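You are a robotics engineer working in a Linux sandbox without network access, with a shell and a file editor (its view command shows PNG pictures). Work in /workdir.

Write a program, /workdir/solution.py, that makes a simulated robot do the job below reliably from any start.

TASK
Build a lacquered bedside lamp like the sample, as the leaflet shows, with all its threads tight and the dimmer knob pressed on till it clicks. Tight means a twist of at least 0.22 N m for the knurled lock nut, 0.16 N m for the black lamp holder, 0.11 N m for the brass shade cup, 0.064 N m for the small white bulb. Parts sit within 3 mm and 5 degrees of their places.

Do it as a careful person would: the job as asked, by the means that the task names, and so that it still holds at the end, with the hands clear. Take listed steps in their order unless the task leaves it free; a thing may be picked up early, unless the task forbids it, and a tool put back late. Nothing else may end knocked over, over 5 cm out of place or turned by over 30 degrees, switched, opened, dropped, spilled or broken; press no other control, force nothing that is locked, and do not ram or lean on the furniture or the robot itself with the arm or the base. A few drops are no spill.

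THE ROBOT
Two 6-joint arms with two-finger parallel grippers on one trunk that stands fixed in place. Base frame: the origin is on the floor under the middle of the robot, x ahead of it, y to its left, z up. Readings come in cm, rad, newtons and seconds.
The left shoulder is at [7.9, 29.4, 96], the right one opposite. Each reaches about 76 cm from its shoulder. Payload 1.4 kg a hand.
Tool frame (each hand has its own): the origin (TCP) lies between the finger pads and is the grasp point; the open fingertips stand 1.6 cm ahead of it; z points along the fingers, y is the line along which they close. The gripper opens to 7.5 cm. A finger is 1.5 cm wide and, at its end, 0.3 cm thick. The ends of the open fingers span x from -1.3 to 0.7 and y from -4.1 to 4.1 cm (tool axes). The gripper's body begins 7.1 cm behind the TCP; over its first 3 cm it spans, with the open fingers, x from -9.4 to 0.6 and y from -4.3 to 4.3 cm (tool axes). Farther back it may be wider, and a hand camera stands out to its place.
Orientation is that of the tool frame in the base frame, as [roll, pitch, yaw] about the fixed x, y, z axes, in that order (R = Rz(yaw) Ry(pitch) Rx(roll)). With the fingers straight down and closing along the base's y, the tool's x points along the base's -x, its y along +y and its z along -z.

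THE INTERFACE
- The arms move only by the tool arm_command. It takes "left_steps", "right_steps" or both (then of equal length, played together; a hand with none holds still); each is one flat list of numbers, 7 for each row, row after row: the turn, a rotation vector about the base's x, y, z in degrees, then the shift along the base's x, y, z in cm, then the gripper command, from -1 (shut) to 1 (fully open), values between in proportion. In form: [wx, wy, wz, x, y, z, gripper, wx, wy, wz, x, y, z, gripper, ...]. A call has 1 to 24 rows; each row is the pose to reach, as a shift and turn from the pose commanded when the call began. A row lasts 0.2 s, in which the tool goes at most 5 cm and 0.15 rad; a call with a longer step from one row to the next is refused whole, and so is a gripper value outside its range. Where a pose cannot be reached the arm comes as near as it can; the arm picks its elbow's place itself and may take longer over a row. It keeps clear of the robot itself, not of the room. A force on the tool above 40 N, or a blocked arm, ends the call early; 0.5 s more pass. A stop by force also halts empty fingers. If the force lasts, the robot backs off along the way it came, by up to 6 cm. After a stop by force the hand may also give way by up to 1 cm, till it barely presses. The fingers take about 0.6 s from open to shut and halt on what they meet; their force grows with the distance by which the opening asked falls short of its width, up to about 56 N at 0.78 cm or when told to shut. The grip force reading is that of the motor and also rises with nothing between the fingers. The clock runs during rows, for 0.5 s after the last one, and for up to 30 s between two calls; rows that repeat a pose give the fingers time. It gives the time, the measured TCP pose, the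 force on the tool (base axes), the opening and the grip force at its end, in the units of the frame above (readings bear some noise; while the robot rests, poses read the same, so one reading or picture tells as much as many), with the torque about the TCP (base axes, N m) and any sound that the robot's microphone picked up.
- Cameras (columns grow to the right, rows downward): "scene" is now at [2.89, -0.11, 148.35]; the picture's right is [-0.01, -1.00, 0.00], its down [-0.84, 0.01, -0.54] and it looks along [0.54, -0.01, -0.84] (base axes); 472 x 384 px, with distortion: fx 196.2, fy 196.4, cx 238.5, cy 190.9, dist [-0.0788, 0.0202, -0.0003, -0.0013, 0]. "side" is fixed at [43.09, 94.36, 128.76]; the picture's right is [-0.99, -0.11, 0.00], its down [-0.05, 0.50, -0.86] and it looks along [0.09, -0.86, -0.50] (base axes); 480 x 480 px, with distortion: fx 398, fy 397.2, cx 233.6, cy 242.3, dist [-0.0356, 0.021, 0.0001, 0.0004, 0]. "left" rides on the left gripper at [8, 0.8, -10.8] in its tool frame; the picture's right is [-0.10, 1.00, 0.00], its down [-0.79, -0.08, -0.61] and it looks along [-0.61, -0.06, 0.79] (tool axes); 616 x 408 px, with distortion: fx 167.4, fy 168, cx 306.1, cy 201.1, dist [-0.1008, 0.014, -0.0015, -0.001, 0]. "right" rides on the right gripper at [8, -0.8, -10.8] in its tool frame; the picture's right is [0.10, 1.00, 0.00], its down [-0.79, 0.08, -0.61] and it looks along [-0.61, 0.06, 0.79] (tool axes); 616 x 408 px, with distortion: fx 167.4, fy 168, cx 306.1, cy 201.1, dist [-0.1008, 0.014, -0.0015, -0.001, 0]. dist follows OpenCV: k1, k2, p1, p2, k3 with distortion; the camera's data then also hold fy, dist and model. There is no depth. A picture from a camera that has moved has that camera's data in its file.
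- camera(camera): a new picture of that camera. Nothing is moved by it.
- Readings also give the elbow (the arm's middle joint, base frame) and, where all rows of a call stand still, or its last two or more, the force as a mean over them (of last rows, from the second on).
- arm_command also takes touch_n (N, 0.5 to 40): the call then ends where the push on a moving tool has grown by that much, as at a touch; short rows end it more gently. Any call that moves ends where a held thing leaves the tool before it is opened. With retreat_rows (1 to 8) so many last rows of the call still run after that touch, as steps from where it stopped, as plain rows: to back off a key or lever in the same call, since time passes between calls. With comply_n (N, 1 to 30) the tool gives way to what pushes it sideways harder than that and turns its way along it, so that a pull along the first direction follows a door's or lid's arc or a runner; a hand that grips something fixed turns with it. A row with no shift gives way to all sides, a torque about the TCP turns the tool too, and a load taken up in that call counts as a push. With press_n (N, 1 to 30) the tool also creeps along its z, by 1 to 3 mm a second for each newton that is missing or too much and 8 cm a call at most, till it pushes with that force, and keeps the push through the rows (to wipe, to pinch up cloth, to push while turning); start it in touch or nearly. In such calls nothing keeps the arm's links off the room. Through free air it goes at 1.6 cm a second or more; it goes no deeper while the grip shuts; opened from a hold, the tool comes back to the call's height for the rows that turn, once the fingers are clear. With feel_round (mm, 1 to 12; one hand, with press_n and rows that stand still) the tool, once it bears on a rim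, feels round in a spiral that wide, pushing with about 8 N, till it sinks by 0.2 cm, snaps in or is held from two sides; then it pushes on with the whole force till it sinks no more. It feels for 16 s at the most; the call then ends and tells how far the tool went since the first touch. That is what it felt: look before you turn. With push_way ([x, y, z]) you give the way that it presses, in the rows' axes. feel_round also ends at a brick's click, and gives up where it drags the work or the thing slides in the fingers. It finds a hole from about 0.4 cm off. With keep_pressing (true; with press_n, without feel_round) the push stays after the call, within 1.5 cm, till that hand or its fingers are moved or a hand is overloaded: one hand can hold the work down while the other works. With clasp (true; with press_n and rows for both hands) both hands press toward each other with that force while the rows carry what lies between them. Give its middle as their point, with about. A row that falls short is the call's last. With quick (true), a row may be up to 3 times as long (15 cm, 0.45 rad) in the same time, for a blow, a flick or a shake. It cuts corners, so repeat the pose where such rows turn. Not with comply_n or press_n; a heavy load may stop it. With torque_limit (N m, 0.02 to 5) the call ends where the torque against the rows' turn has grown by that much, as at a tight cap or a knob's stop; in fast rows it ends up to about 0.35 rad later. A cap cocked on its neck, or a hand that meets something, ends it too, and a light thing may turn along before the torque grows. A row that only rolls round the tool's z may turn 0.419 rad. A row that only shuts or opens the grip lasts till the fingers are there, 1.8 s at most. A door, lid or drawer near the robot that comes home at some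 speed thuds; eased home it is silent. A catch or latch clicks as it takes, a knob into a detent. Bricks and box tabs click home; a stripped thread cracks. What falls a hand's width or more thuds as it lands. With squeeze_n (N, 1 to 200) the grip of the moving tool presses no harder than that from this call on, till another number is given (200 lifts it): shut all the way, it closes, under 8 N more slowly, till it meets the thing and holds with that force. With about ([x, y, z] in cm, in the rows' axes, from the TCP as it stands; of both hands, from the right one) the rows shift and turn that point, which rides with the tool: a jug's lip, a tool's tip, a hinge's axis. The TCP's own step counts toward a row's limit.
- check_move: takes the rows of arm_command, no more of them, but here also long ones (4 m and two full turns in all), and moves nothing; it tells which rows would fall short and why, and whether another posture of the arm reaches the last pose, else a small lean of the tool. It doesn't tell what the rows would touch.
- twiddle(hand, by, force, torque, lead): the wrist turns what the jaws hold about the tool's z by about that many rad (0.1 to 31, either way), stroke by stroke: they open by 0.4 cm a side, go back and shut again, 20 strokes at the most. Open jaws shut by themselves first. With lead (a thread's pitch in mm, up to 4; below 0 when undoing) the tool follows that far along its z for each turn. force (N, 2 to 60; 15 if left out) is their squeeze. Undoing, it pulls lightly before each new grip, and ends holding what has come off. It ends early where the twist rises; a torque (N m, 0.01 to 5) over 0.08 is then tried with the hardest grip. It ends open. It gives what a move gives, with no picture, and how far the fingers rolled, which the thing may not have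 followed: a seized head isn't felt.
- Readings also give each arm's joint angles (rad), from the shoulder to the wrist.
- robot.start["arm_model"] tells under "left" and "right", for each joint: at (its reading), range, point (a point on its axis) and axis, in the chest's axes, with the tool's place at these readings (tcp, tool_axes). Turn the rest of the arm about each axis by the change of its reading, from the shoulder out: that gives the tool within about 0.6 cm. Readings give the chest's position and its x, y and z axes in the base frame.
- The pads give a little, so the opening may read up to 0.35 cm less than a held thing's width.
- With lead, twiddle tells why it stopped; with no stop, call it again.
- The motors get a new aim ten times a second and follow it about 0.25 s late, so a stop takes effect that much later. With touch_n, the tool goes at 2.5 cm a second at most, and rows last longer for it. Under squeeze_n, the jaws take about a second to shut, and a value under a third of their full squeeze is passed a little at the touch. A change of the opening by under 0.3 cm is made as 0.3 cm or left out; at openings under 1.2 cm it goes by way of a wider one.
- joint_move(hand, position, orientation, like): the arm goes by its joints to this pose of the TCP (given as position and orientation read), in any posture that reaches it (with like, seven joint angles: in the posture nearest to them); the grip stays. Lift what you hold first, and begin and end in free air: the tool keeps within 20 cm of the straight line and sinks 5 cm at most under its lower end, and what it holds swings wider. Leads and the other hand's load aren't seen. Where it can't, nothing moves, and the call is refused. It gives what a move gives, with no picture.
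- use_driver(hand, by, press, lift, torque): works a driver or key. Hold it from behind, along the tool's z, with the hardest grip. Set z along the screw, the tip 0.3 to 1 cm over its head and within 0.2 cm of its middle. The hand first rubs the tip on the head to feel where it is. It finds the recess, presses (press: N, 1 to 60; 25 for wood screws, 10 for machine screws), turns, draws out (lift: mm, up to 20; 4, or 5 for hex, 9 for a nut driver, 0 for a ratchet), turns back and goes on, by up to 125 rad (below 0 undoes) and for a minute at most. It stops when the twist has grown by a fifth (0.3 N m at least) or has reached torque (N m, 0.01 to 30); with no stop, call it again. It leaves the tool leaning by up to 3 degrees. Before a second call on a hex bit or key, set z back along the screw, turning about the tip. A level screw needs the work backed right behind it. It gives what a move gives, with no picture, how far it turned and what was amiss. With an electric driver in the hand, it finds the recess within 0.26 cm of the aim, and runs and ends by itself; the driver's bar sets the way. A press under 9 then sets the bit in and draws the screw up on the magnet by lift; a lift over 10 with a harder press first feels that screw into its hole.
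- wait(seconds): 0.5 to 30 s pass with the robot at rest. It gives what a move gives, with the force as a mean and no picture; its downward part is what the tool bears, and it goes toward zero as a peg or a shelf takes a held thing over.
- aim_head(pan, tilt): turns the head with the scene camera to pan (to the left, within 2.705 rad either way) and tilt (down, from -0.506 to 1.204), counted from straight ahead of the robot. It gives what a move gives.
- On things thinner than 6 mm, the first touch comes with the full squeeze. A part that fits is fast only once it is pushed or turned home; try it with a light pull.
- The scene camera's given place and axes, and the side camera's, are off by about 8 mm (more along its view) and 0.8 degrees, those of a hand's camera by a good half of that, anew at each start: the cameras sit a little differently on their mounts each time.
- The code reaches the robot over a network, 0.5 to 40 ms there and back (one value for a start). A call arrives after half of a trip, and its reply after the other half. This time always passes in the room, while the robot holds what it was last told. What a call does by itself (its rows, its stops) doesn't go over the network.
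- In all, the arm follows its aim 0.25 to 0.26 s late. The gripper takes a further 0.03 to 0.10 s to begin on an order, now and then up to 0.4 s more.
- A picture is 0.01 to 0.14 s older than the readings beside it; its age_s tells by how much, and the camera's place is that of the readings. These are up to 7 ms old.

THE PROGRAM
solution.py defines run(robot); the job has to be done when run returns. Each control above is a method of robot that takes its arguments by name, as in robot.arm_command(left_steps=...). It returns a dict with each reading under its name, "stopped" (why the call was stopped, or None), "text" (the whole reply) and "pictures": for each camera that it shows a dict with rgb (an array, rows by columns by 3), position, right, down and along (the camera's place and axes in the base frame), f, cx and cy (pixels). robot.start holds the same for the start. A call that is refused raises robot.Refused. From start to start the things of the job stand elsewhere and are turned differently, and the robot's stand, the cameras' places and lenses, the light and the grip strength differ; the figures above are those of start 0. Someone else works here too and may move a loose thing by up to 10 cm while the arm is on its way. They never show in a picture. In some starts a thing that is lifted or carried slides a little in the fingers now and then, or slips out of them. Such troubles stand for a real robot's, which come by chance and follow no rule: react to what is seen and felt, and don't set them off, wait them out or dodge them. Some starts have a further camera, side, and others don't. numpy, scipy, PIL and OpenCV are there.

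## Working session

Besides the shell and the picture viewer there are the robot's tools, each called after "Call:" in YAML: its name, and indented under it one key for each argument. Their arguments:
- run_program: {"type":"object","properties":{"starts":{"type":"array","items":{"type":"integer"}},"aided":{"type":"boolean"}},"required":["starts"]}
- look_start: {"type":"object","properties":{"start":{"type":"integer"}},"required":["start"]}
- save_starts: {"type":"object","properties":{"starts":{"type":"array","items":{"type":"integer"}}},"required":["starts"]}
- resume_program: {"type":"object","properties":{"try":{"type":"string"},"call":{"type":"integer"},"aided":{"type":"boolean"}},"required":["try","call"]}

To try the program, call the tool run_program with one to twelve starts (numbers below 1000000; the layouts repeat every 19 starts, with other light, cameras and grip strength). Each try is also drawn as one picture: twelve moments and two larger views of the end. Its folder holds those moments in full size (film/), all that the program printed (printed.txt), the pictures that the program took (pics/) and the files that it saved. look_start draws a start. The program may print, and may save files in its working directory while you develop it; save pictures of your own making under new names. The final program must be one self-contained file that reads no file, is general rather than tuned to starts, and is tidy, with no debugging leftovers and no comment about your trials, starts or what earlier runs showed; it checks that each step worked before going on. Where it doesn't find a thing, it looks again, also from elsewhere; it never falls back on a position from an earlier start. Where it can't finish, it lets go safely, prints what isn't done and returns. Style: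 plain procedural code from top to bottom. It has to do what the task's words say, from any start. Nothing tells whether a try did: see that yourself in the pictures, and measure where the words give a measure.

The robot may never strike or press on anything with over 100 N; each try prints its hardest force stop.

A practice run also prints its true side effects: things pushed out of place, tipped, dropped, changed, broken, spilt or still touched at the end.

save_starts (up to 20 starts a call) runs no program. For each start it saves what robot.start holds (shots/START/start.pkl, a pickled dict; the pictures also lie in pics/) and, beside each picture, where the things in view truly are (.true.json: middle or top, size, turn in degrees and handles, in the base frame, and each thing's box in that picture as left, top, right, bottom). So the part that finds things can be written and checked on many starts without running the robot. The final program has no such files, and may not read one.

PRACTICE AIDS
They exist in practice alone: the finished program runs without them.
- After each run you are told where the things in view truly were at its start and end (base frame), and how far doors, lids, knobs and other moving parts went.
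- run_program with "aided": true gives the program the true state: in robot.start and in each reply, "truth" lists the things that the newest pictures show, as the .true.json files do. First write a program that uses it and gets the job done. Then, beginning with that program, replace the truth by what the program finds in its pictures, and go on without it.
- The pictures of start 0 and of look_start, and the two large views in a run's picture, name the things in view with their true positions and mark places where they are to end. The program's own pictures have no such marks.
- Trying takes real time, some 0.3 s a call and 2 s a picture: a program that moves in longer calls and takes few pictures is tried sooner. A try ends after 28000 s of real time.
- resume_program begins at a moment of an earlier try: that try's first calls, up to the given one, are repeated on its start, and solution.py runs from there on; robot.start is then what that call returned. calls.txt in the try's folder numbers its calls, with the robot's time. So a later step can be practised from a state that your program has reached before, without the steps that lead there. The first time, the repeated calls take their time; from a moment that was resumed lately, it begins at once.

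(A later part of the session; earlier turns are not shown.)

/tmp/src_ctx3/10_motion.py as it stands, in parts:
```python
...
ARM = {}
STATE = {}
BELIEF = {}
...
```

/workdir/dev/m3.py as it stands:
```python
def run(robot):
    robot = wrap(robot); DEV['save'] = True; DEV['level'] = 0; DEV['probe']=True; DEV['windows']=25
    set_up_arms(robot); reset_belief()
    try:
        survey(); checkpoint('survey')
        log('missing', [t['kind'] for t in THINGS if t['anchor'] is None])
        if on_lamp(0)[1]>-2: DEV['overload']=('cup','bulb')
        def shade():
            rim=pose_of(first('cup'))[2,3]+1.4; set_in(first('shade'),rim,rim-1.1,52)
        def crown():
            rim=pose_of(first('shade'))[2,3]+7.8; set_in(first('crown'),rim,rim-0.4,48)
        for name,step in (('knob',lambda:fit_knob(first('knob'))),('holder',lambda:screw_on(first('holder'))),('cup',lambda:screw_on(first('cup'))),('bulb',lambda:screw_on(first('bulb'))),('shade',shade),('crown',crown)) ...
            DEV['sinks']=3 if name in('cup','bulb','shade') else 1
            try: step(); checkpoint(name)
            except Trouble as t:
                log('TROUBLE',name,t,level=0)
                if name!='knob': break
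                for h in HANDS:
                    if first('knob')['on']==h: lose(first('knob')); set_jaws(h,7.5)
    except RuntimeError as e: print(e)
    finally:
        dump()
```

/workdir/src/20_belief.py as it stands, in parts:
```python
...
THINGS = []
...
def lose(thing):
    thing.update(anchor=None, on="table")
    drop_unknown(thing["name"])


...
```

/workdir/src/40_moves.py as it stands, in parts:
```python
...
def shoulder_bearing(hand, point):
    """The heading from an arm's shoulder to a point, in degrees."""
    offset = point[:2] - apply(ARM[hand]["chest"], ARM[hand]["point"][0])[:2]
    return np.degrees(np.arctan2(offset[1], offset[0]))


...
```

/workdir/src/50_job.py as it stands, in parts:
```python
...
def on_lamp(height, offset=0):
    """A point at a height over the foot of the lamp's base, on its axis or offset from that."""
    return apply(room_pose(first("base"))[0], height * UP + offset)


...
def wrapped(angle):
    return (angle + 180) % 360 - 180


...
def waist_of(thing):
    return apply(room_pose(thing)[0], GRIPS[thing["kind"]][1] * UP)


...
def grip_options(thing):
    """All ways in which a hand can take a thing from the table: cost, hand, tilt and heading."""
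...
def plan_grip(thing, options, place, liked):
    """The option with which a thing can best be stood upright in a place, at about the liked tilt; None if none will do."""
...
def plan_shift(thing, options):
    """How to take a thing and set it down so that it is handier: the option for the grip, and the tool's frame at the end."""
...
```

```bash
cd /workdir
cat > dev/t_plan.py <<'E'
import sys; sys.path.insert(0,'/workdir/dev')
from off import *
DEV={}
def log(*a,level=1): pass
def load(s):
    a,b,t,st=pickle.load(open(f'/workdir/dev/st{s}.pkl','rb')); ARM.clear();ARM.update(a);BELIEF.update(b);THINGS[:]=t;STATE.update(st)
if __name__=='__main__':
  for s in map(int,sys.argv[1:]):
    load(s); out=[]; t0=time.time()
    for t in THINGS[:17]:
        k=t['kind']
        if t['anchor'] is None: out.append(k+' MISSING'); continue
        place,liked={'cup':(on_lamp(24.2),44),'bulb':(on_lamp(24.2),75),'shade':(on_lamp(28.5),52),'crown':(on_lamp(30.5),48),'knob':(on_lamp(5,np.array([-4.6,0,0])),50)}.get(k,(on_lamp(21.5),42))
        if k=='knob': pass
        o=grip_options(t); p=plan_grip(t,o,place,liked)
        if p: out.append(f"{k[:4]}:{p[0][0]}{p[1]}/{wrapped(p[2]-shoulder_bearing(p[0],waist_of(t))):.0f}")
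        else:
            try:
                g,tool=plan_shift(t,o); out.append(f"[{k} SHIFT {g[0][0]}{g[1]}/{wrapped(g[2]-shoulder_bearing(g[0],waist_of(t))):.0f} {waist_of(t)[:2].round()}->{tool[:3,3].round()}]")
            except Trouble as e: out.append(f"[{k} NONE {len(o)} {waist_of(t)[:2].round()}]")
        lose(t)
    print(s,on_lamp(0)[:2].round(),*out,round(time.time()-t0))
E
(OMP_NUM_THREADS=1 OPENBLAS_NUM_THREADS=1 python3 dev/t_plan.py 0 1 2 3 4 5 6 > /tmp/o1 2>&1 & OMP_NUM_THREADS=1 OPENBLAS_NUM_THREADS=1 python3 dev/t_plan.py 7 8 9 10 11 12 > /tmp/o2 2>&1; wait); cat /tmp/o1 /tmp/o2
```

```text
  plan cone 0 (np.float64(0.499999677082949), 'right', 44, np.float64(51.11728885183376))
  plan disc 1 (np.float64(1.624997544435614), 'left', 44, np.float64(-25.02981924455588))
  plan green bead 2 (np.float64(0.5000010648158089), 'left', 44, np.float64(4.977813668108746))
  plan spacer 3 (np.float64(0.4999975011066404), 'left', 40, np.float64(12.521867637377634))
  plan vase 4 (np.float64(0.49999763098647565), 'left', 44, np.float64(-5.759818566001985))
  plan spacer 5 (np.float64(0.49999842411784956), 'left', 40, np.float64(4.080381457523776))
  plan red bead 6 (np.float64(0.4999983299179839), 'left', 44, np.float64(-13.701661189588886))
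  plan disc 7 (np.float64(1.6249990927487694), 'left', 44, np.float64(-43.180820660987614))
  plan blue bead 8 (np.float64(0.49999915224503083), 'left', 44, np.float64(12.896228667030908))
  plan neck 9 (np.float64(1.4221426680564258), 'left', 48, np.float64(-32.98464093237577))
  plan nut 10 (np.float64(0.49999953127125707), 'left', 40, np.float64(-42.56285274922056))
  plan holder 11 (np.float64(0.49999677254704766), 'right', 44, np.float64(-9.868826939861325))
  plan cup 12 (np.float64(0.7000040395597977), 'right', 48, np.float64(23.003099827660396))
  plan bulb 13 (np.float64(0.7056070171560413), 'right', -16, np.float64(-24.000000000000014))
  plan shade 14 (np.float64(1.1888535898261878), 'right', 52, np.float64(2.175469973650343))
  plan knob 15 (np.float64(0.49999961718508457), 'right', 48, np.float64(36.382614675796155))
  plan crown 16 (np.float64(3.9640281885822466), 'right', 52, np.float64(16.438902805164854))
0 [55.  4.] cone:r44/0 disc:l44/-45 gree:l44/0 spac:l40/0 vase:l44/0 spac:l40/0 red :l44/0 disc:l44/-45 blue:l44/0 neck:l48/-15 nut:l40/0 hold:r44/0 cup:r48/0 bulb:r-16/-12 shad:r52/0 knob:r48/0 crow:r52/0 17
  plan cone 0 (np.float64(0.4999979028153809), 'left', 40, np.float64(-0.7684261805906366))
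  plan disc 1 (np.float64(0.49999675345659966), 'left', 40, np.float64(10.26484561337698))
  plan green bead 2 (np.float64(0.4999993386037701), 'left', 40, np.float64(9.964323148367512))
  plan spacer 3 (np.float64(0.4999972462067774), 'left', 40, np.float64(-8.861806555786421))
  plan vase 4 None
  plan spacer 5 (np.float64(0.4999983992065644), 'left', 40, np.float64(20.43294589994281))
  plan red bead 6 (np.float64(0.4999995206679756), 'right', 44, np.float64(44.884199825936584))
  plan disc 7 (np.float64(2.523647951497858), 'right', 44, np.float64(54.30500566742179))
  plan blue bead 8 (np.float64(0.4999994615828719), 'left', 44, np.float64(-14.524209082680525))
  plan neck 9 (np.float64(0.4999992627535548), 'left', 40, np.float64(-58.913839318319255))
  plan nut 10 (np.float64(0.4999976341107384), 'left', 40, np.float64(-44.67229190757558))
  plan holder 11 (np.float64(0.595364261560837), 'right', 40, np.float64(17.852866502335548))
  plan cup 12 (np.float64(0.30000263921850917), 'right', 44, np.float64(-21.666714430401505))
  plan bulb 13 (np.float64(7.617709190809265), 'right', -12, np.float64(112.0))
  shift bulb 13 right 4 332.0 -> [39. -9. 74.] 4 -90 lean -86.0
  plan shade 14 (np.float64(0.300005103151102), 'left', 52, np.float64(-52.1637062173175))
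  plan knob 15 (np.float64(0.4999994437971367), 'right', 48, np.float64(-22.742402178169634))
  plan crown 16 (np.float64(1.081849891345986), 'left', 48, np.float64(-44.34800657127678))
1 [55. -0.] cone:l40/0 disc:l40/0 gree:l40/0 spac:l40/0 [vase NONE 0 [70. -0.]] spac:l40/0 red :r44/0 disc:r44/0 blue:l44/0 neck:l40/0 nut:l40/0 hold:r40/0 cup:r44/0 [bulb SHIFT r4/-19 [ 52. -37.]->[39. -9. 76.]] shad:l52/0 knob:r48/0 crow:l48/0 20
  plan cone 0 (np.float64(0.49999940384231534), 'left', 40, np.float64(-44.31728600354685))
  plan disc 1 (np.float64(2.60391040914043), 'left', 44, np.float64(73.5220607593906))
  plan green bead 2 (np.float64(0.4999995379372912), 'left', 44, np.float64(-23.560449390879615))
  plan spacer 3 (np.float64(0.49999912924970924), 'left', 40, np.float64(6.653337963322225))
  plan vase 4 (np.float64(0.49999928781792846), 'left', 40, np.float64(-6.013162746968338))
  plan spacer 5 (np.float64(0.4999978707336886), 'left', 40, np.float64(-14.424323622931924))
  plan red bead 6 (np.float64(0.8749993657951564), 'left', 40, np.float64(-5.500166850468911))
  plan disc 7 (np.float64(2.335682489701019), 'left', 44, np.float64(23.39469733155943))
  plan blue bead 8 (np.float64(0.4999990863799063), 'left', 40, np.float64(-7.494592974052542))
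  plan neck 9 (np.float64(0.49999702274494306), 'right', 44, np.float64(-21.104109839075804))
  plan nut 10 (np.float64(0.4999994606579882), 'right', 40, np.float64(37.836080335466775))
  plan holder 11 (np.float64(0.4999993080971059), 'left', 44, np.float64(-20.69684721758189))
  plan cup 12 (np.float64(2.5351987712985786), 'right', 44, np.float64(60.547674146984555))
  plan bulb 13 (np.float64(8.924941646064118), 'right', -16, np.float64(-116.00000000000003))
  shift bulb 13 right 0 23.99999999999997 -> [ 48. -42.  74.] 0 -90 lean -90.0
  plan shade 14 (np.float64(0.3000102778843562), 'right', 52, np.float64(0.04481103625333434))
  plan knob 15 (np.float64(0.874999843769701), 'right', 48, np.float64(27.658758763705755))
  plan crown 16 (np.float64(0.30000051932281124), 'left', 48, np.float64(-56.69899040953517))
2 [50. -0.] cone:l40/0 disc:l44/60 gree:l44/0 spac:l40/0 vase:l40/0 spac:l40/0 red :l40/15 disc:l44/0 blue:l40/0 neck:r44/0 nut:r40/0 hold:l44/0 cup:r44/45 [bulb SHIFT r0/15 [ 36. -25.]->[ 48. -42.  76.]] shad:r52/0 knob:r48/15 crow:l48/0 21
  plan cone 0 (np.float64(0.499998072533797), 'left', 40, np.float64(-54.772784572402536))
  plan disc 1 (np.float64(2.1803477011644206), 'left', 44, np.float64(11.332324630808369))
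  plan green bead 2 (np.float64(0.49999977552169883), 'left', 40, np.float64(0.1563372953693274))
  plan spacer 3 (np.float64(0.874998837686551), 'right', 40, np.float64(39.847853159323485))
  plan vase 4 (np.float64(0.49999661581353716), 'left', 40, np.float64(-44.25959258409254))
  plan spacer 5 (np.float64(0.49999938846175096), 'left', 40, np.float64(-32.43654595282649))
  plan red bead 6 (np.float64(0.49999960271552835), 'left', 44, np.float64(18.082154867995026))
  plan disc 7 (np.float64(1.62499918611978), 'left', 40, np.float64(35.02011405056871))
  plan blue bead 8 (np.float64(1.624999156394948), 'left', 44, np.float64(63.14410510174726))
  plan neck 9 (np.float64(2.017942511020431), 'right', 36, np.float64(-16.60675904596124))
  plan nut 10 (np.float64(0.49999842686973606), 'left', 40, np.float64(-66.556642917547))
  plan holder 11 (np.float64(0.49999826389466195), 'right', 44, np.float64(-5.673959083393237))
  plan cup 12 (np.float64(0.3000057356985252), 'left', 44, np.float64(-58.949440708733086))
  plan bulb 13 (np.float64(5.154846743213586), 'right', -16, np.float64(-88.0))
  shift bulb 13 right 0 -88.0 -> [ 45. -21.  74.] 0 0 lean 90.0
  plan shade 14 (np.float64(0.30000294656034254), 'right', 52, np.float64(0.46021007836931715))
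  plan knob 15 (np.float64(1.2999996049626432), 'left', 40, np.float64(-25.688149128391508))
  plan crown 16 (np.float64(0.3000005516615367), 'left', 48, np.float64(-22.74180975824927))
3 [49. -0.] cone:l40/0 disc:l44/0 gree:l40/0 spac:r40/-15 vase:l40/0 spac:l40/0 red :l44/0 disc:l40/45 blue:l44/45 neck:r36/-15 nut:l40/0 hold:r44/0 cup:l44/0 [bulb SHIFT r0/-110 [ 48. -13.]->[ 45. -21.  76.]] shad:r52/0 knob:l40/0 crow:l48/0 21
  plan cone 0 (np.float64(0.5000018968073349), 'left', 40, np.float64(15.495129080643684))
  plan disc 1 (np.float64(2.2869221232316104), 'right', 44, np.float64(40.76872581416873))
  plan green bead 2 (np.float64(0.49999923564225596), 'left', 40, np.float64(3.6877399293120043))
  plan spacer 3 (np.float64(0.4999990718234244), 'right', 40, np.float64(54.48090502775706))
  plan vase 4 (np.float64(0.4999990586625138), 'left', 44, np.float64(-7.183424755375588))
  plan spacer 5 (np.float64(0.49999829740719404), 'right', 40, np.float64(58.26664522568848))
  plan red bead 6 (np.float64(0.49999906682288964), 'left', 44, np.float64(-33.75556801351334))
  plan disc 7 (np.float64(0.6938447172144718), 'left', 40, np.float64(7.531072642345849))
  plan blue bead 8 (np.float64(0.49999837804154124), 'left', 44, np.float64(23.01514219980755))
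  plan neck 9 None
  plan nut 10 (np.float64(0.4999998304752985), 'right', 40, np.float64(-1.4759433247538345))
  plan holder 11 (np.float64(2.32241726905502), 'right', 44, np.float64(-16.89172994235401))
  plan cup 12 (np.float64(0.30000039506338966), 'right', 44, np.float64(15.426512613960067))
  plan bulb 13 (np.float64(6.593061340847537), 'right', -4, np.float64(-68.0))
  shift bulb 13 right 0 -68.0 -> [ 45. -21.  74.] 0 0 lean 90.0
  plan shade 14 (np.float64(0.3000049092906941), 'right', 52, np.float64(6.5104884834060766))
  plan knob 15 (np.float64(0.5000002287780241), 'right', 48, np.float64(13.434935527452328))
  plan crown 16 (np.float64(0.5068747788419088), 'right', 48, np.float64(31.775575172833012))
4 [54.  0.] cone:l40/0 disc:r44/0 gree:l40/0 spac:r40/0 vase:l44/0 spac:r40/0 red :l44/0 disc:l40/0 blue:l44/0 [neck NONE 0 [69.  3.]] nut:r40/0 hold:r44/-30 cup:r44/0 [bulb SHIFT r0/-48 [ 49. -46.]->[ 45. -21.  76.]] shad:r52/0 knob:r48/0 crow:r48/0 19
  plan cone 0 (np.float64(0.49999740049509356), 'left', 40, np.float64(-21.778830785742823))
  plan disc 1 (np.float64(2.5088576279006114), 'left', 40, np.float64(-28.21545847861203))
  plan green bead 2 (np.float64(0.49999911127861835), 'left', 44, np.float64(-37.948899600612854))
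  plan spacer 3 (np.float64(1.3899114644626385), 'left', 44, np.float64(6.043197503758737))
  plan vase 4 (np.float64(1.250000702037429), 'left', 44, np.float64(-20.315289844966273))
  plan spacer 5 (np.float64(0.49999978622981234), 'left', 44, np.float64(-11.525934362469625))
  plan red bead 6 (np.float64(0.4999994953323693), 'left', 40, np.float64(-5.272303726661876))
  plan disc 7 (np.float64(2.3525658413623463), 'left', 40, np.float64(3.9709793221094616))
  plan blue bead 8 (np.float64(0.49999838104239347), 'left', 40, np.float64(-13.03459088883329))
  plan neck 9 (np.float64(1.2956740739091122), 'left', 48, np.float64(-65.09427214591193))
  plan nut 10 None
  plan holder 11 (np.float64(0.9000000029720987), 'left', 48, np.float64(-27.212783901418856))
  plan cup 12 (np.float64(0.8511825578432669), 'right', 44, np.float64(0.7506097184931613))
  plan bulb 13 (np.float64(6.268920251396426), 'right', -16, np.float64(-64.0))
  shift bulb 13 left 44 -84.0 -> [45. 24. 74.] 44 0 lean 134.0
  plan shade 14 (np.float64(0.3000059284603779), 'right', 52, np.float64(12.315060607845663))
  plan knob 15 (np.float64(0.8749994959675839), 'right', 48, np.float64(-21.156546161409977))
  plan crown 16 (np.float64(0.3000017627472637), 'right', 48, np.float64(35.34592591779851))
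5 [53. -5.] cone:l40/0 disc:l40/0 gree:l44/0 spac:l44/0 vase:l44/-30 spac:l44/0 red :l40/0 disc:l40/0 blue:l40/0 neck:l48/0 [nut NONE 0 [70. -9.]] hold:l48/0 cup:r44/0 [bulb SHIFT l44/-26 [ 40. -24.]->[44. 24. 76.]] shad:r52/0 knob:r48/-15 crow:r48/0 19
  plan cone 0 (np.float64(0.874999580087247), 'right', 40, np.float64(74.80866225995172))
  plan disc 1 (np.float64(3.549041704695414), 'right', 44, np.float64(100.08442749100188))
  plan green bead 2 (np.float64(0.4999992263324138), 'left', 40, np.float64(-16.407166816759144))
  plan spacer 3 (np.float64(0.4999997647234601), 'left', 40, np.float64(-0.42982803992783436))
  plan vase 4 (np.float64(0.4999986146990991), 'left', 40, np.float64(-19.324775154141296))
  plan spacer 5 (np.float64(1.249999351289798), 'left', 44, np.float64(10.693426572127045))
  plan red bead 6 (np.float64(0.500000986173265), 'left', 40, np.float64(7.749572913913384))
  plan disc 7 (np.float64(0.4999975671754783), 'right', 40, np.float64(63.58281621520183))
  plan blue bead 8 (np.float64(0.49999957979664134), 'left', 44, np.float64(4.313544993370387))
  plan neck 9 (np.float64(0.8750001804477506), 'left', 40, np.float64(-65.06103626511624))
  plan nut 10 (np.float64(0.4999980445288614), 'right', 40, np.float64(9.118064277065027))
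  plan holder 11 (np.float64(0.499994911895407), 'right', 44, np.float64(53.45889385892532))
  plan cup 12 (np.float64(1.8000048349270301), 'right', 44, np.float64(-58.26058035785354))
  plan bulb 13 (np.float64(3.2223028040355763), 'right', -16, np.float64(128.00000000000003))
  plan shade 14 (np.float64(0.30000106679621014), 'left', 52, np.float64(-61.887655352570306))
  plan knob 15 (np.float64(1.7142093639194862), 'left', 48, np.float64(-54.903023125905264))
  plan crown 16 (np.float64(0.6750055178461332), 'right', 48, np.float64(46.887866427538185))
6 [44.  5.] cone:r40/15 disc:r44/30 gree:l40/0 spac:l40/0 vase:l40/0 spac:l44/-30 red :l40/0 disc:r40/0 blue:l44/0 neck:l40/-15 nut:r40/0 hold:r44/0 cup:r44/-60 bulb:r-16/103 shad:l52/0 knob:l48/0 crow:r48/15 22
  plan cone 0 (np.float64(0.4999997992459228), 'left', 44, np.float64(-40.07070164282027))
  plan disc 1 (np.float64(2.139035640057152), 'left', 40, np.float64(33.23729496427629))
  plan green bead 2 (np.float64(0.4999989658205315), 'left', 44, np.float64(9.388167471274848))
  plan spacer 3 (np.float64(1.2499996785956433), 'left', 40, np.float64(56.99662551851128))
  plan vase 4 (np.float64(0.8749989038609073), 'left', 40, np.float64(19.95460451793285))
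  plan spacer 5 (np.float64(0.49999823938922744), 'left', 40, np.float64(-22.12846716418261))
  plan red bead 6 (np.float64(0.49999938181256454), 'right', 40, np.float64(55.37800615163473))
  plan disc 7 (np.float64(1.5173390748392028), 'right', 44, np.float64(36.76015773244336))
  plan blue bead 8 (np.float64(0.4999985929764271), 'left', 40, np.float64(3.767332994635118))
  plan neck 9 (np.float64(0.4999993652669886), 'left', 44, np.float64(-46.22698237579324))
  plan nut 10 (np.float64(0.49999739806784194), 'right', 40, np.float64(13.624414137833917))
  plan holder 11 (np.float64(0.4999998925394202), 'right', 44, np.float64(28.167730594554996))
  plan cup 12 (np.float64(1.251813752948211), 'right', 40, np.float64(17.01860613454181))
  plan bulb 13 None
  shift bulb 13 right 0 356.0 -> [ 42. -42.  74.] 0 -90 lean -90.0
  plan shade 14 (np.float64(0.3000012003151134), 'left', 52, np.float64(-57.82262832080969))
  plan knob 15 (np.float64(2.851107088521123), 'right', 48, np.float64(34.52496299446395))
  plan crown 16 (np.float64(0.6750001359263849), 'left', 48, np.float64(3.9124965675421848))
7 [49.  5.] cone:l44/0 disc:l40/45 gree:l44/0 spac:l40/30 vase:l40/-15 spac:l40/0 red :r40/0 disc:r44/-30 blue:l40/0 neck:l44/0 nut:r40/0 hold:r44/0 cup:r40/0 [bulb SHIFT r0/-21 [ 39. -20.]->[ 42. -42.  76.]] shad:l52/0 knob:r48/30 crow:l48/15 20
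  plan cone 0 (np.float64(0.49999992266177884), 'left', 44, np.float64(16.246671711599372))
  plan disc 1 (np.float64(0.49999782426861755), 'right', 40, np.float64(55.763844299896064))
  plan green bead 2 (np.float64(0.4999980085460166), 'left', 40, np.float64(-43.7066400034604))
  plan spacer 3 (np.float64(1.2499994479106833), 'left', 40, np.float64(-6.813490278617042))
  plan vase 4 (np.float64(0.499998536711896), 'left', 40, np.float64(1.9946829684960172))
  plan spacer 5 (np.float64(1.624999459343072), 'left', 40, np.float64(-37.665667746272185))
  plan red bead 6 (np.float64(0.49999893843652354), 'left', 40, np.float64(-0.1369022479662936))
  plan disc 7 (np.float64(0.49999923532068563), 'right', 40, np.float64(58.39794830632703))
  plan blue bead 8 (np.float64(0.49999872663880185), 'left', 44, np.float64(27.242490459569062))
  plan neck 9 (np.float64(0.4999984831513579), 'left', 40, np.float64(-53.63751341481252))
  plan nut 10 (np.float64(1.2499982107607879), 'right', 40, np.float64(-47.83424651037157))
  plan holder 11 (np.float64(0.49999789506641434), 'right', 44, np.float64(1.3315356494709671))
  plan cup 12 (np.float64(1.0500019456666145), 'right', 44, np.float64(68.1474500633052))
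  plan bulb 13 None
  shift bulb 13 right -12 8.0 -> [ 42. -15.  74.] -12 -90 lean -102.0
  plan shade 14 (np.float64(0.30000518239233714), 'right', 52, np.float64(3.4019159275336386))
  plan knob 15 (np.float64(0.500000459682014), 'right', 48, np.float64(27.46076137486704))
  plan crown 16 (np.float64(0.3703750796919378), 'left', 48, np.float64(-17.708558763252608))
8 [44.  5.] cone:l44/0 disc:r40/0 gree:l40/0 spac:l40/-30 vase:l40/0 spac:l40/-45 red :l40/0 disc:r40/0 blue:l44/0 neck:l40/0 nut:r40/-30 hold:r44/0 cup:r44/30 [bulb SHIFT r-12/-14 [ 28. -21.]->[ 42. -15.  76.]] shad:r52/0 knob:r48/0 crow:l48/0 20
  plan cone 0 (np.float64(0.49999709045203244), 'left', 44, np.float64(23.818746291362974))
  plan disc 1 (np.float64(0.4999994747069884), 'left', 44, np.float64(-7.157203521479438))
  plan green bead 2 (np.float64(0.8749996368228943), 'left', 40, np.float64(7.532157637057768))
  plan spacer 3 (np.float64(0.49999957054934896), 'left', 40, np.float64(-47.6761177615046))
  plan vase 4 (np.float64(0.500003327136018), 'left', 40, np.float64(-21.50664841851129))
  plan spacer 5 (np.float64(0.49999764475402486), 'left', 40, np.float64(-13.85949112443495))
  plan red bead 6 (np.float64(0.49999921836480754), 'right', 40, np.float64(50.27134352492306))
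  plan disc 7 (np.float64(2.475280356038174), 'right', 40, np.float64(60.10539520039604))
  plan blue bead 8 (np.float64(0.4999993144530286), 'left', 44, np.float64(8.8214085039912))
  plan neck 9 (np.float64(0.8750010381687616), 'left', 40, np.float64(-50.63792129485738))
  plan nut 10 (np.float64(0.49999841650958177), 'left', 40, np.float64(-18.216549622385717))
  plan holder 11 (np.float64(0.49999779306658854), 'left', 44, np.float64(-56.08308882599158))
  plan cup 12 (np.float64(2.3019370076487595), 'right', 44, np.float64(0.8118858140364367))
  plan bulb 13 None
  plan shade 14 (np.float64(0.300005314845901), 'right', 52, np.float64(2.4244665718373537))
  plan knob 15 (np.float64(0.5000016067887799), 'left', 48, np.float64(-53.09313350857343))
  plan crown 16 (np.float64(0.3000008057714055), 'left', 48, np.float64(-40.96636279432894))
9 [49.  5.] cone:l44/0 disc:l44/0 gree:l40/-15 spac:l40/0 vase:l40/0 spac:l40/0 red :r40/0 disc:r40/0 blue:l44/0 neck:l40/15 nut:l40/0 hold:l44/0 cup:r44/0 [bulb NONE 0 [65. -8.]] shad:r52/0 knob:l48/0 crow:l48/0 20
  plan cone 0 (np.float64(0.4999991799483851), 'left', 40, np.float64(-16.507106216765283))
  plan disc 1 (np.float64(2.6382192759755263), 'left', 44, np.float64(-35.42774952932463))
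  plan green bead 2 (np.float64(1.2499989287769169), 'left', 44, np.float64(58.81030682209668))
  plan spacer 3 (np.float64(0.4999983765465259), 'right', 40, np.float64(65.53668040738324))
  plan vase 4 (np.float64(0.49999871920492533), 'left', 44, np.float64(21.060831843475864))
  plan spacer 5 (np.float64(1.2499999534572304), 'left', 44, np.float64(-8.249438443745298))
  plan red bead 6 (np.float64(0.49999834228831264), 'left', 44, np.float64(-33.70724942233239))
  plan disc 7 (np.float64(1.7789026345059336), 'right', 44, np.float64(59.39761872378386))
  plan blue bead 8 (np.float64(0.49999936437266185), 'left', 44, np.float64(6.919382045988714))
  plan neck 9 (np.float64(0.4999983114184928), 'right', 40, np.float64(24.831230093791515))
  plan nut 10 (np.float64(0.4999990567850091), 'right', 40, np.float64(41.742023715775005))
  plan holder 11 (np.float64(0.49999919706728163), 'right', 44, np.float64(-14.663167640755152))
  plan cup 12 (np.float64(0.30000357833232055), 'left', 44, np.float64(-55.78366488504459))
  plan bulb 13 None
  shift bulb 13 right 20 360.0 -> [ 48. -42.  74.] 20 -90 lean -70.0
  plan shade 14 (np.float64(0.3000033308690632), 'right', 52, np.float64(11.773359653057625))
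  plan knob 15 (np.float64(1.1313250473155614), 'left', 48, np.float64(-57.62871567984053))
  plan crown 16 (np.float64(0.30000013493860606), 'right', 48, np.float64(12.590186317416894))
10 [49.  0.] cone:l40/0 disc:l44/-45 gree:l44/30 spac:r40/0 vase:l44/0 spac:l44/30 red :l44/0 disc:r44/0 blue:l44/0 neck:r40/0 nut:r40/0 hold:r44/0 cup:l44/0 [bulb SHIFT r20/-6 [ 41. -26.]->[ 48. -42.  77.]] shad:r52/0 knob:l48/0 crow:r48/0 21
  plan cone 0 (np.float64(0.4999980763481197), 'left', 40, np.float64(-44.26685971647234))
  plan disc 1 (np.float64(1.2499985331826118), 'left', 40, np.float64(-35.53335696235306))
  plan green bead 2 (np.float64(0.4999994487741659), 'left', 44, np.float64(13.44445390401788))
  plan spacer 3 (np.float64(0.49999877048943586), 'right', 40, np.float64(59.54471445880135))
  plan vase 4 (np.float64(0.49999981402128596), 'left', 44, np.float64(25.694708021452314))
  plan spacer 5 (np.float64(0.4999992212437775), 'left', 40, np.float64(-31.019572556395275))
  plan red bead 6 (np.float64(0.5000006085218232), 'left', 40, np.float64(22.143412425440406))
  plan disc 7 (np.float64(2.6468008470880133), 'left', 40, np.float64(9.13641038273714))
  plan blue bead 8 (np.float64(0.4999996799859453), 'left', 44, np.float64(-3.8342222943578177))
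  plan neck 9 (np.float64(0.4999998628715495), 'right', 44, np.float64(28.87103121303862))
  plan nut 10 (np.float64(0.8749984078731246), 'right', 40, np.float64(66.51941654659632))
  plan holder 11 (np.float64(0.49999983555921546), 'right', 40, np.float64(-21.18714604187095))
  plan cup 12 (np.float64(2.1650699422679494), 'right', 44, np.float64(25.40010375832194))
  plan bulb 13 (np.float64(0.73777724558321), 'right', -16, np.float64(24.000000000000004))
  plan shade 14 (np.float64(0.300005291426158), 'left', 52, np.float64(-51.573925099101224))
  plan knob 15 (np.float64(1.7838146435401847), 'left', 48, np.float64(-60.867133068488045))
  plan crown 16 (np.float64(0.675000833085867), 'right', 48, np.float64(-4.687947425844564))
11 [49.  5.] cone:l40/0 disc:l40/-30 gree:l44/0 spac:r40/0 vase:l44/0 spac:l40/0 red :l40/0 disc:l40/0 blue:l44/0 neck:r44/0 nut:r40/15 hold:r40/0 cup:r44/0 bulb:r-16/-14 shad:l52/0 knob:l48/0 crow:r48/-15 22
  plan cone 0 (np.float64(0.8749996698057573), 'left', 40, np.float64(-9.06578446194186))
  plan disc 1 (np.float64(2.0559236974210524), 'left', 40, np.float64(-37.71214254933554))
  plan green bead 2 (np.float64(1.6249997355338237), 'left', 40, np.float64(-21.4824935629661))
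  plan spacer 3 (np.float64(0.4999996610890598), 'left', 40, np.float64(13.363970763087744))
  plan vase 4 (np.float64(0.8749977896102146), 'left', 40, np.float64(-15.964975743092744))
  plan spacer 5 (np.float64(1.4798447310097105), 'right', 40, np.float64(43.00058070433905))
  plan red bead 6 (np.float64(0.49999892713074984), 'left', 40, np.float64(-9.726715625804252))
  plan disc 7 (np.float64(2.0978860313715364), 'left', 44, np.float64(38.4009877796302))
  plan blue bead 8 (np.float64(0.49999953482198833), 'right', 44, np.float64(63.056875543528314))
  plan neck 9 (np.float64(1.5763854906171102), 'right', 36, np.float64(-0.288699145741873))
  plan nut 10 (np.float64(0.4999989945339337), 'right', 40, np.float64(-22.45522892964007))
  plan holder 11 (np.float64(0.49999925476283663), 'left', 40, np.float64(-20.88716362228493))
  plan cup 12 (np.float64(0.30000245343573156), 'left', 44, np.float64(-69.18459803025833))
  plan bulb 13 (np.float64(5.466926933725629), 'right', -16, np.float64(140.00000000000003))
  shift bulb 13 right 0 340.0 -> [ 42. -15.  74.] 0 -90 lean -90.0
  plan shade 14 (np.float64(0.30000620740483513), 'right', 52, np.float64(-4.528703304845235))
  plan knob 15 (np.float64(0.5000000068133403), 'right', 48, np.float64(12.941623003578535))
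  plan crown 16 (np.float64(0.3000037309065924), 'right', 48, np.float64(21.473779767406548))
12 [49. -1.] cone:l40/-15 disc:l40/0 gree:l40/-45 spac:l40/0 vase:l40/-15 spac:r40/15 red :l40/0 disc:l44/60 blue:r44/0 neck:r36/0 nut:r40/0 hold:l40/0 cup:l44/0 [bulb SHIFT r0/-37 [ 49. -17.]->[ 42. -15.  76.]] shad:r52/0 knob:r48/0 crow:r48/0 19
```

```bash
cd /workdir && ls -la . src dev && wc -l src/*.py
```

```text
.:
total 124
drwxr-xr-x  9 agent agent  4096 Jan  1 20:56 .
drwxr-xr-x 22 root  root   4096 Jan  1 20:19 ..
drwxr-xr-x  2 agent agent  4096 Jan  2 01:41 dev
drwxr-xr-x  2 agent agent  4096 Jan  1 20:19 pics
drwxr-xr-x 38 agent agent  4096 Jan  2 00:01 runs
drwxr-xr-x 21 agent agent  4096 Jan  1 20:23 shots
-rw-r--r--  1 agent agent 82840 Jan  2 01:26 solution.py
drwxr-xr-x  2 agent agent  4096 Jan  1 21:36 src
drwxr-xr-x  3 agent agent  4096 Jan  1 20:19 start0
drwxr-xr-x  2 agent agent  4096 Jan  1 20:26 v

dev:
total 86456
drwxr-xr-x 2 agent agent     4096 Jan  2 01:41 .
drwxr-xr-x 9 agent agent     4096 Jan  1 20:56 ..
-rw-r--r-- 1 agent agent     6749 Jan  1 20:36 ba.py
-rw-r--r-- 1 agent agent 40732508 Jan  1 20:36 ba004.pkl
-rw-r--r-- 1 agent agent     3874 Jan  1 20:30 base.py
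-rw-r--r-- 1 agent agent      447 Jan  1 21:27 build.py
-rw-r--r-- 1 agent agent     2415 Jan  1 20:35 camlib.py
-rw-r--r-- 1 agent agent      981 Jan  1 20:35 closeups.py
-rw-r--r-- 1 agent agent      628 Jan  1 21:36 crop.py
-rw-r--r-- 1 agent agent     4334 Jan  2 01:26 dbg.py
-rw-r--r-- 1 agent agent     4217 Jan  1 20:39 errm.py
-rw-r--r-- 1 agent agent      935 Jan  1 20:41 grip.py
-rw-r--r-- 1 agent agent     1072 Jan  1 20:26 kin.py
-rw-r--r-- 1 agent agent     1250 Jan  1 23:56 lags.py
-rw-r--r-- 1 agent agent      417 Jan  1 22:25 m1.py
-rw-r--r-- 1 agent agent     3984 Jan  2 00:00 m2.py
-rw-r--r-- 1 agent agent     1186 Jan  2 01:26 m3.py
-rw-r--r-- 1 agent agent     1046 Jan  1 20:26 mont.py
-rw-r--r-- 1 agent agent     3725 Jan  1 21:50 off.py
-rw-r--r-- 1 agent agent 39388425 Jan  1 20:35 p004.pkl
-rw-r--r-- 1 agent agent     2034 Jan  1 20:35 pnp0.py
-rw-r--r-- 1 agent agent   635197 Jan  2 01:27 st0.pkl
-rw-r--r-- 1 agent agent   635545 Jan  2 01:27 st1.pkl
-rw-r--r-- 1 agent agent   635720 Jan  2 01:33 st10.pkl
-rw-r--r-- 1 agent agent   635367 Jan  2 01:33 st11.pkl
-rw-r--r-- 1 agent agent   635376 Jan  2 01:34 st12.pkl
-rw-r--r-- 1 agent agent   635814 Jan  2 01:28 st2.pkl
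-rw-r--r-- 1 agent agent   635724 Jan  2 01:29 st3.pkl
-rw-r--r-- 1 agent agent   635550 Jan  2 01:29 st4.pkl
-rw-r--r-- 1 agent agent   635279 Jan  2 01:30 st5.pkl
-rw-r--r-- 1 agent agent   635461 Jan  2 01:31 st6.pkl
-rw-r--r-- 1 agent agent   635364 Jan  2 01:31 st7.pkl
-rw-r--r-- 1 agent agent   635815 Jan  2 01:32 st8.pkl
-rw-r--r-- 1 agent agent   635278 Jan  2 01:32 st9.pkl
-rw-r--r-- 1 agent agent     1232 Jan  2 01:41 t_plan.py
-rw-r--r-- 1 agent agent      743 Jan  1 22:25 t_survey.py

src:
total 92
drwxr-xr-x 2 agent agent  4096 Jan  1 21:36 .
drwxr-xr-x 9 agent agent  4096 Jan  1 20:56 ..
-rw-r--r-- 1 agent agent  3751 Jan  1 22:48 10_motion.py
-rw-r--r-- 1 agent agent  8483 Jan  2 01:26 20_belief.py
-rw-r--r-- 1 agent agent 23710 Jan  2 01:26 30_vision.py
-rw-r--r-- 1 agent agent 12926 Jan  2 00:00 40_moves.py
-rw-r--r-- 1 agent agent 28449 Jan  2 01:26 50_job.py
  102 src/10_motion.py
  197 src/20_belief.py
  447 src/30_vision.py
  288 src/40_moves.py
  587 src/50_job.py
 1621 total
```

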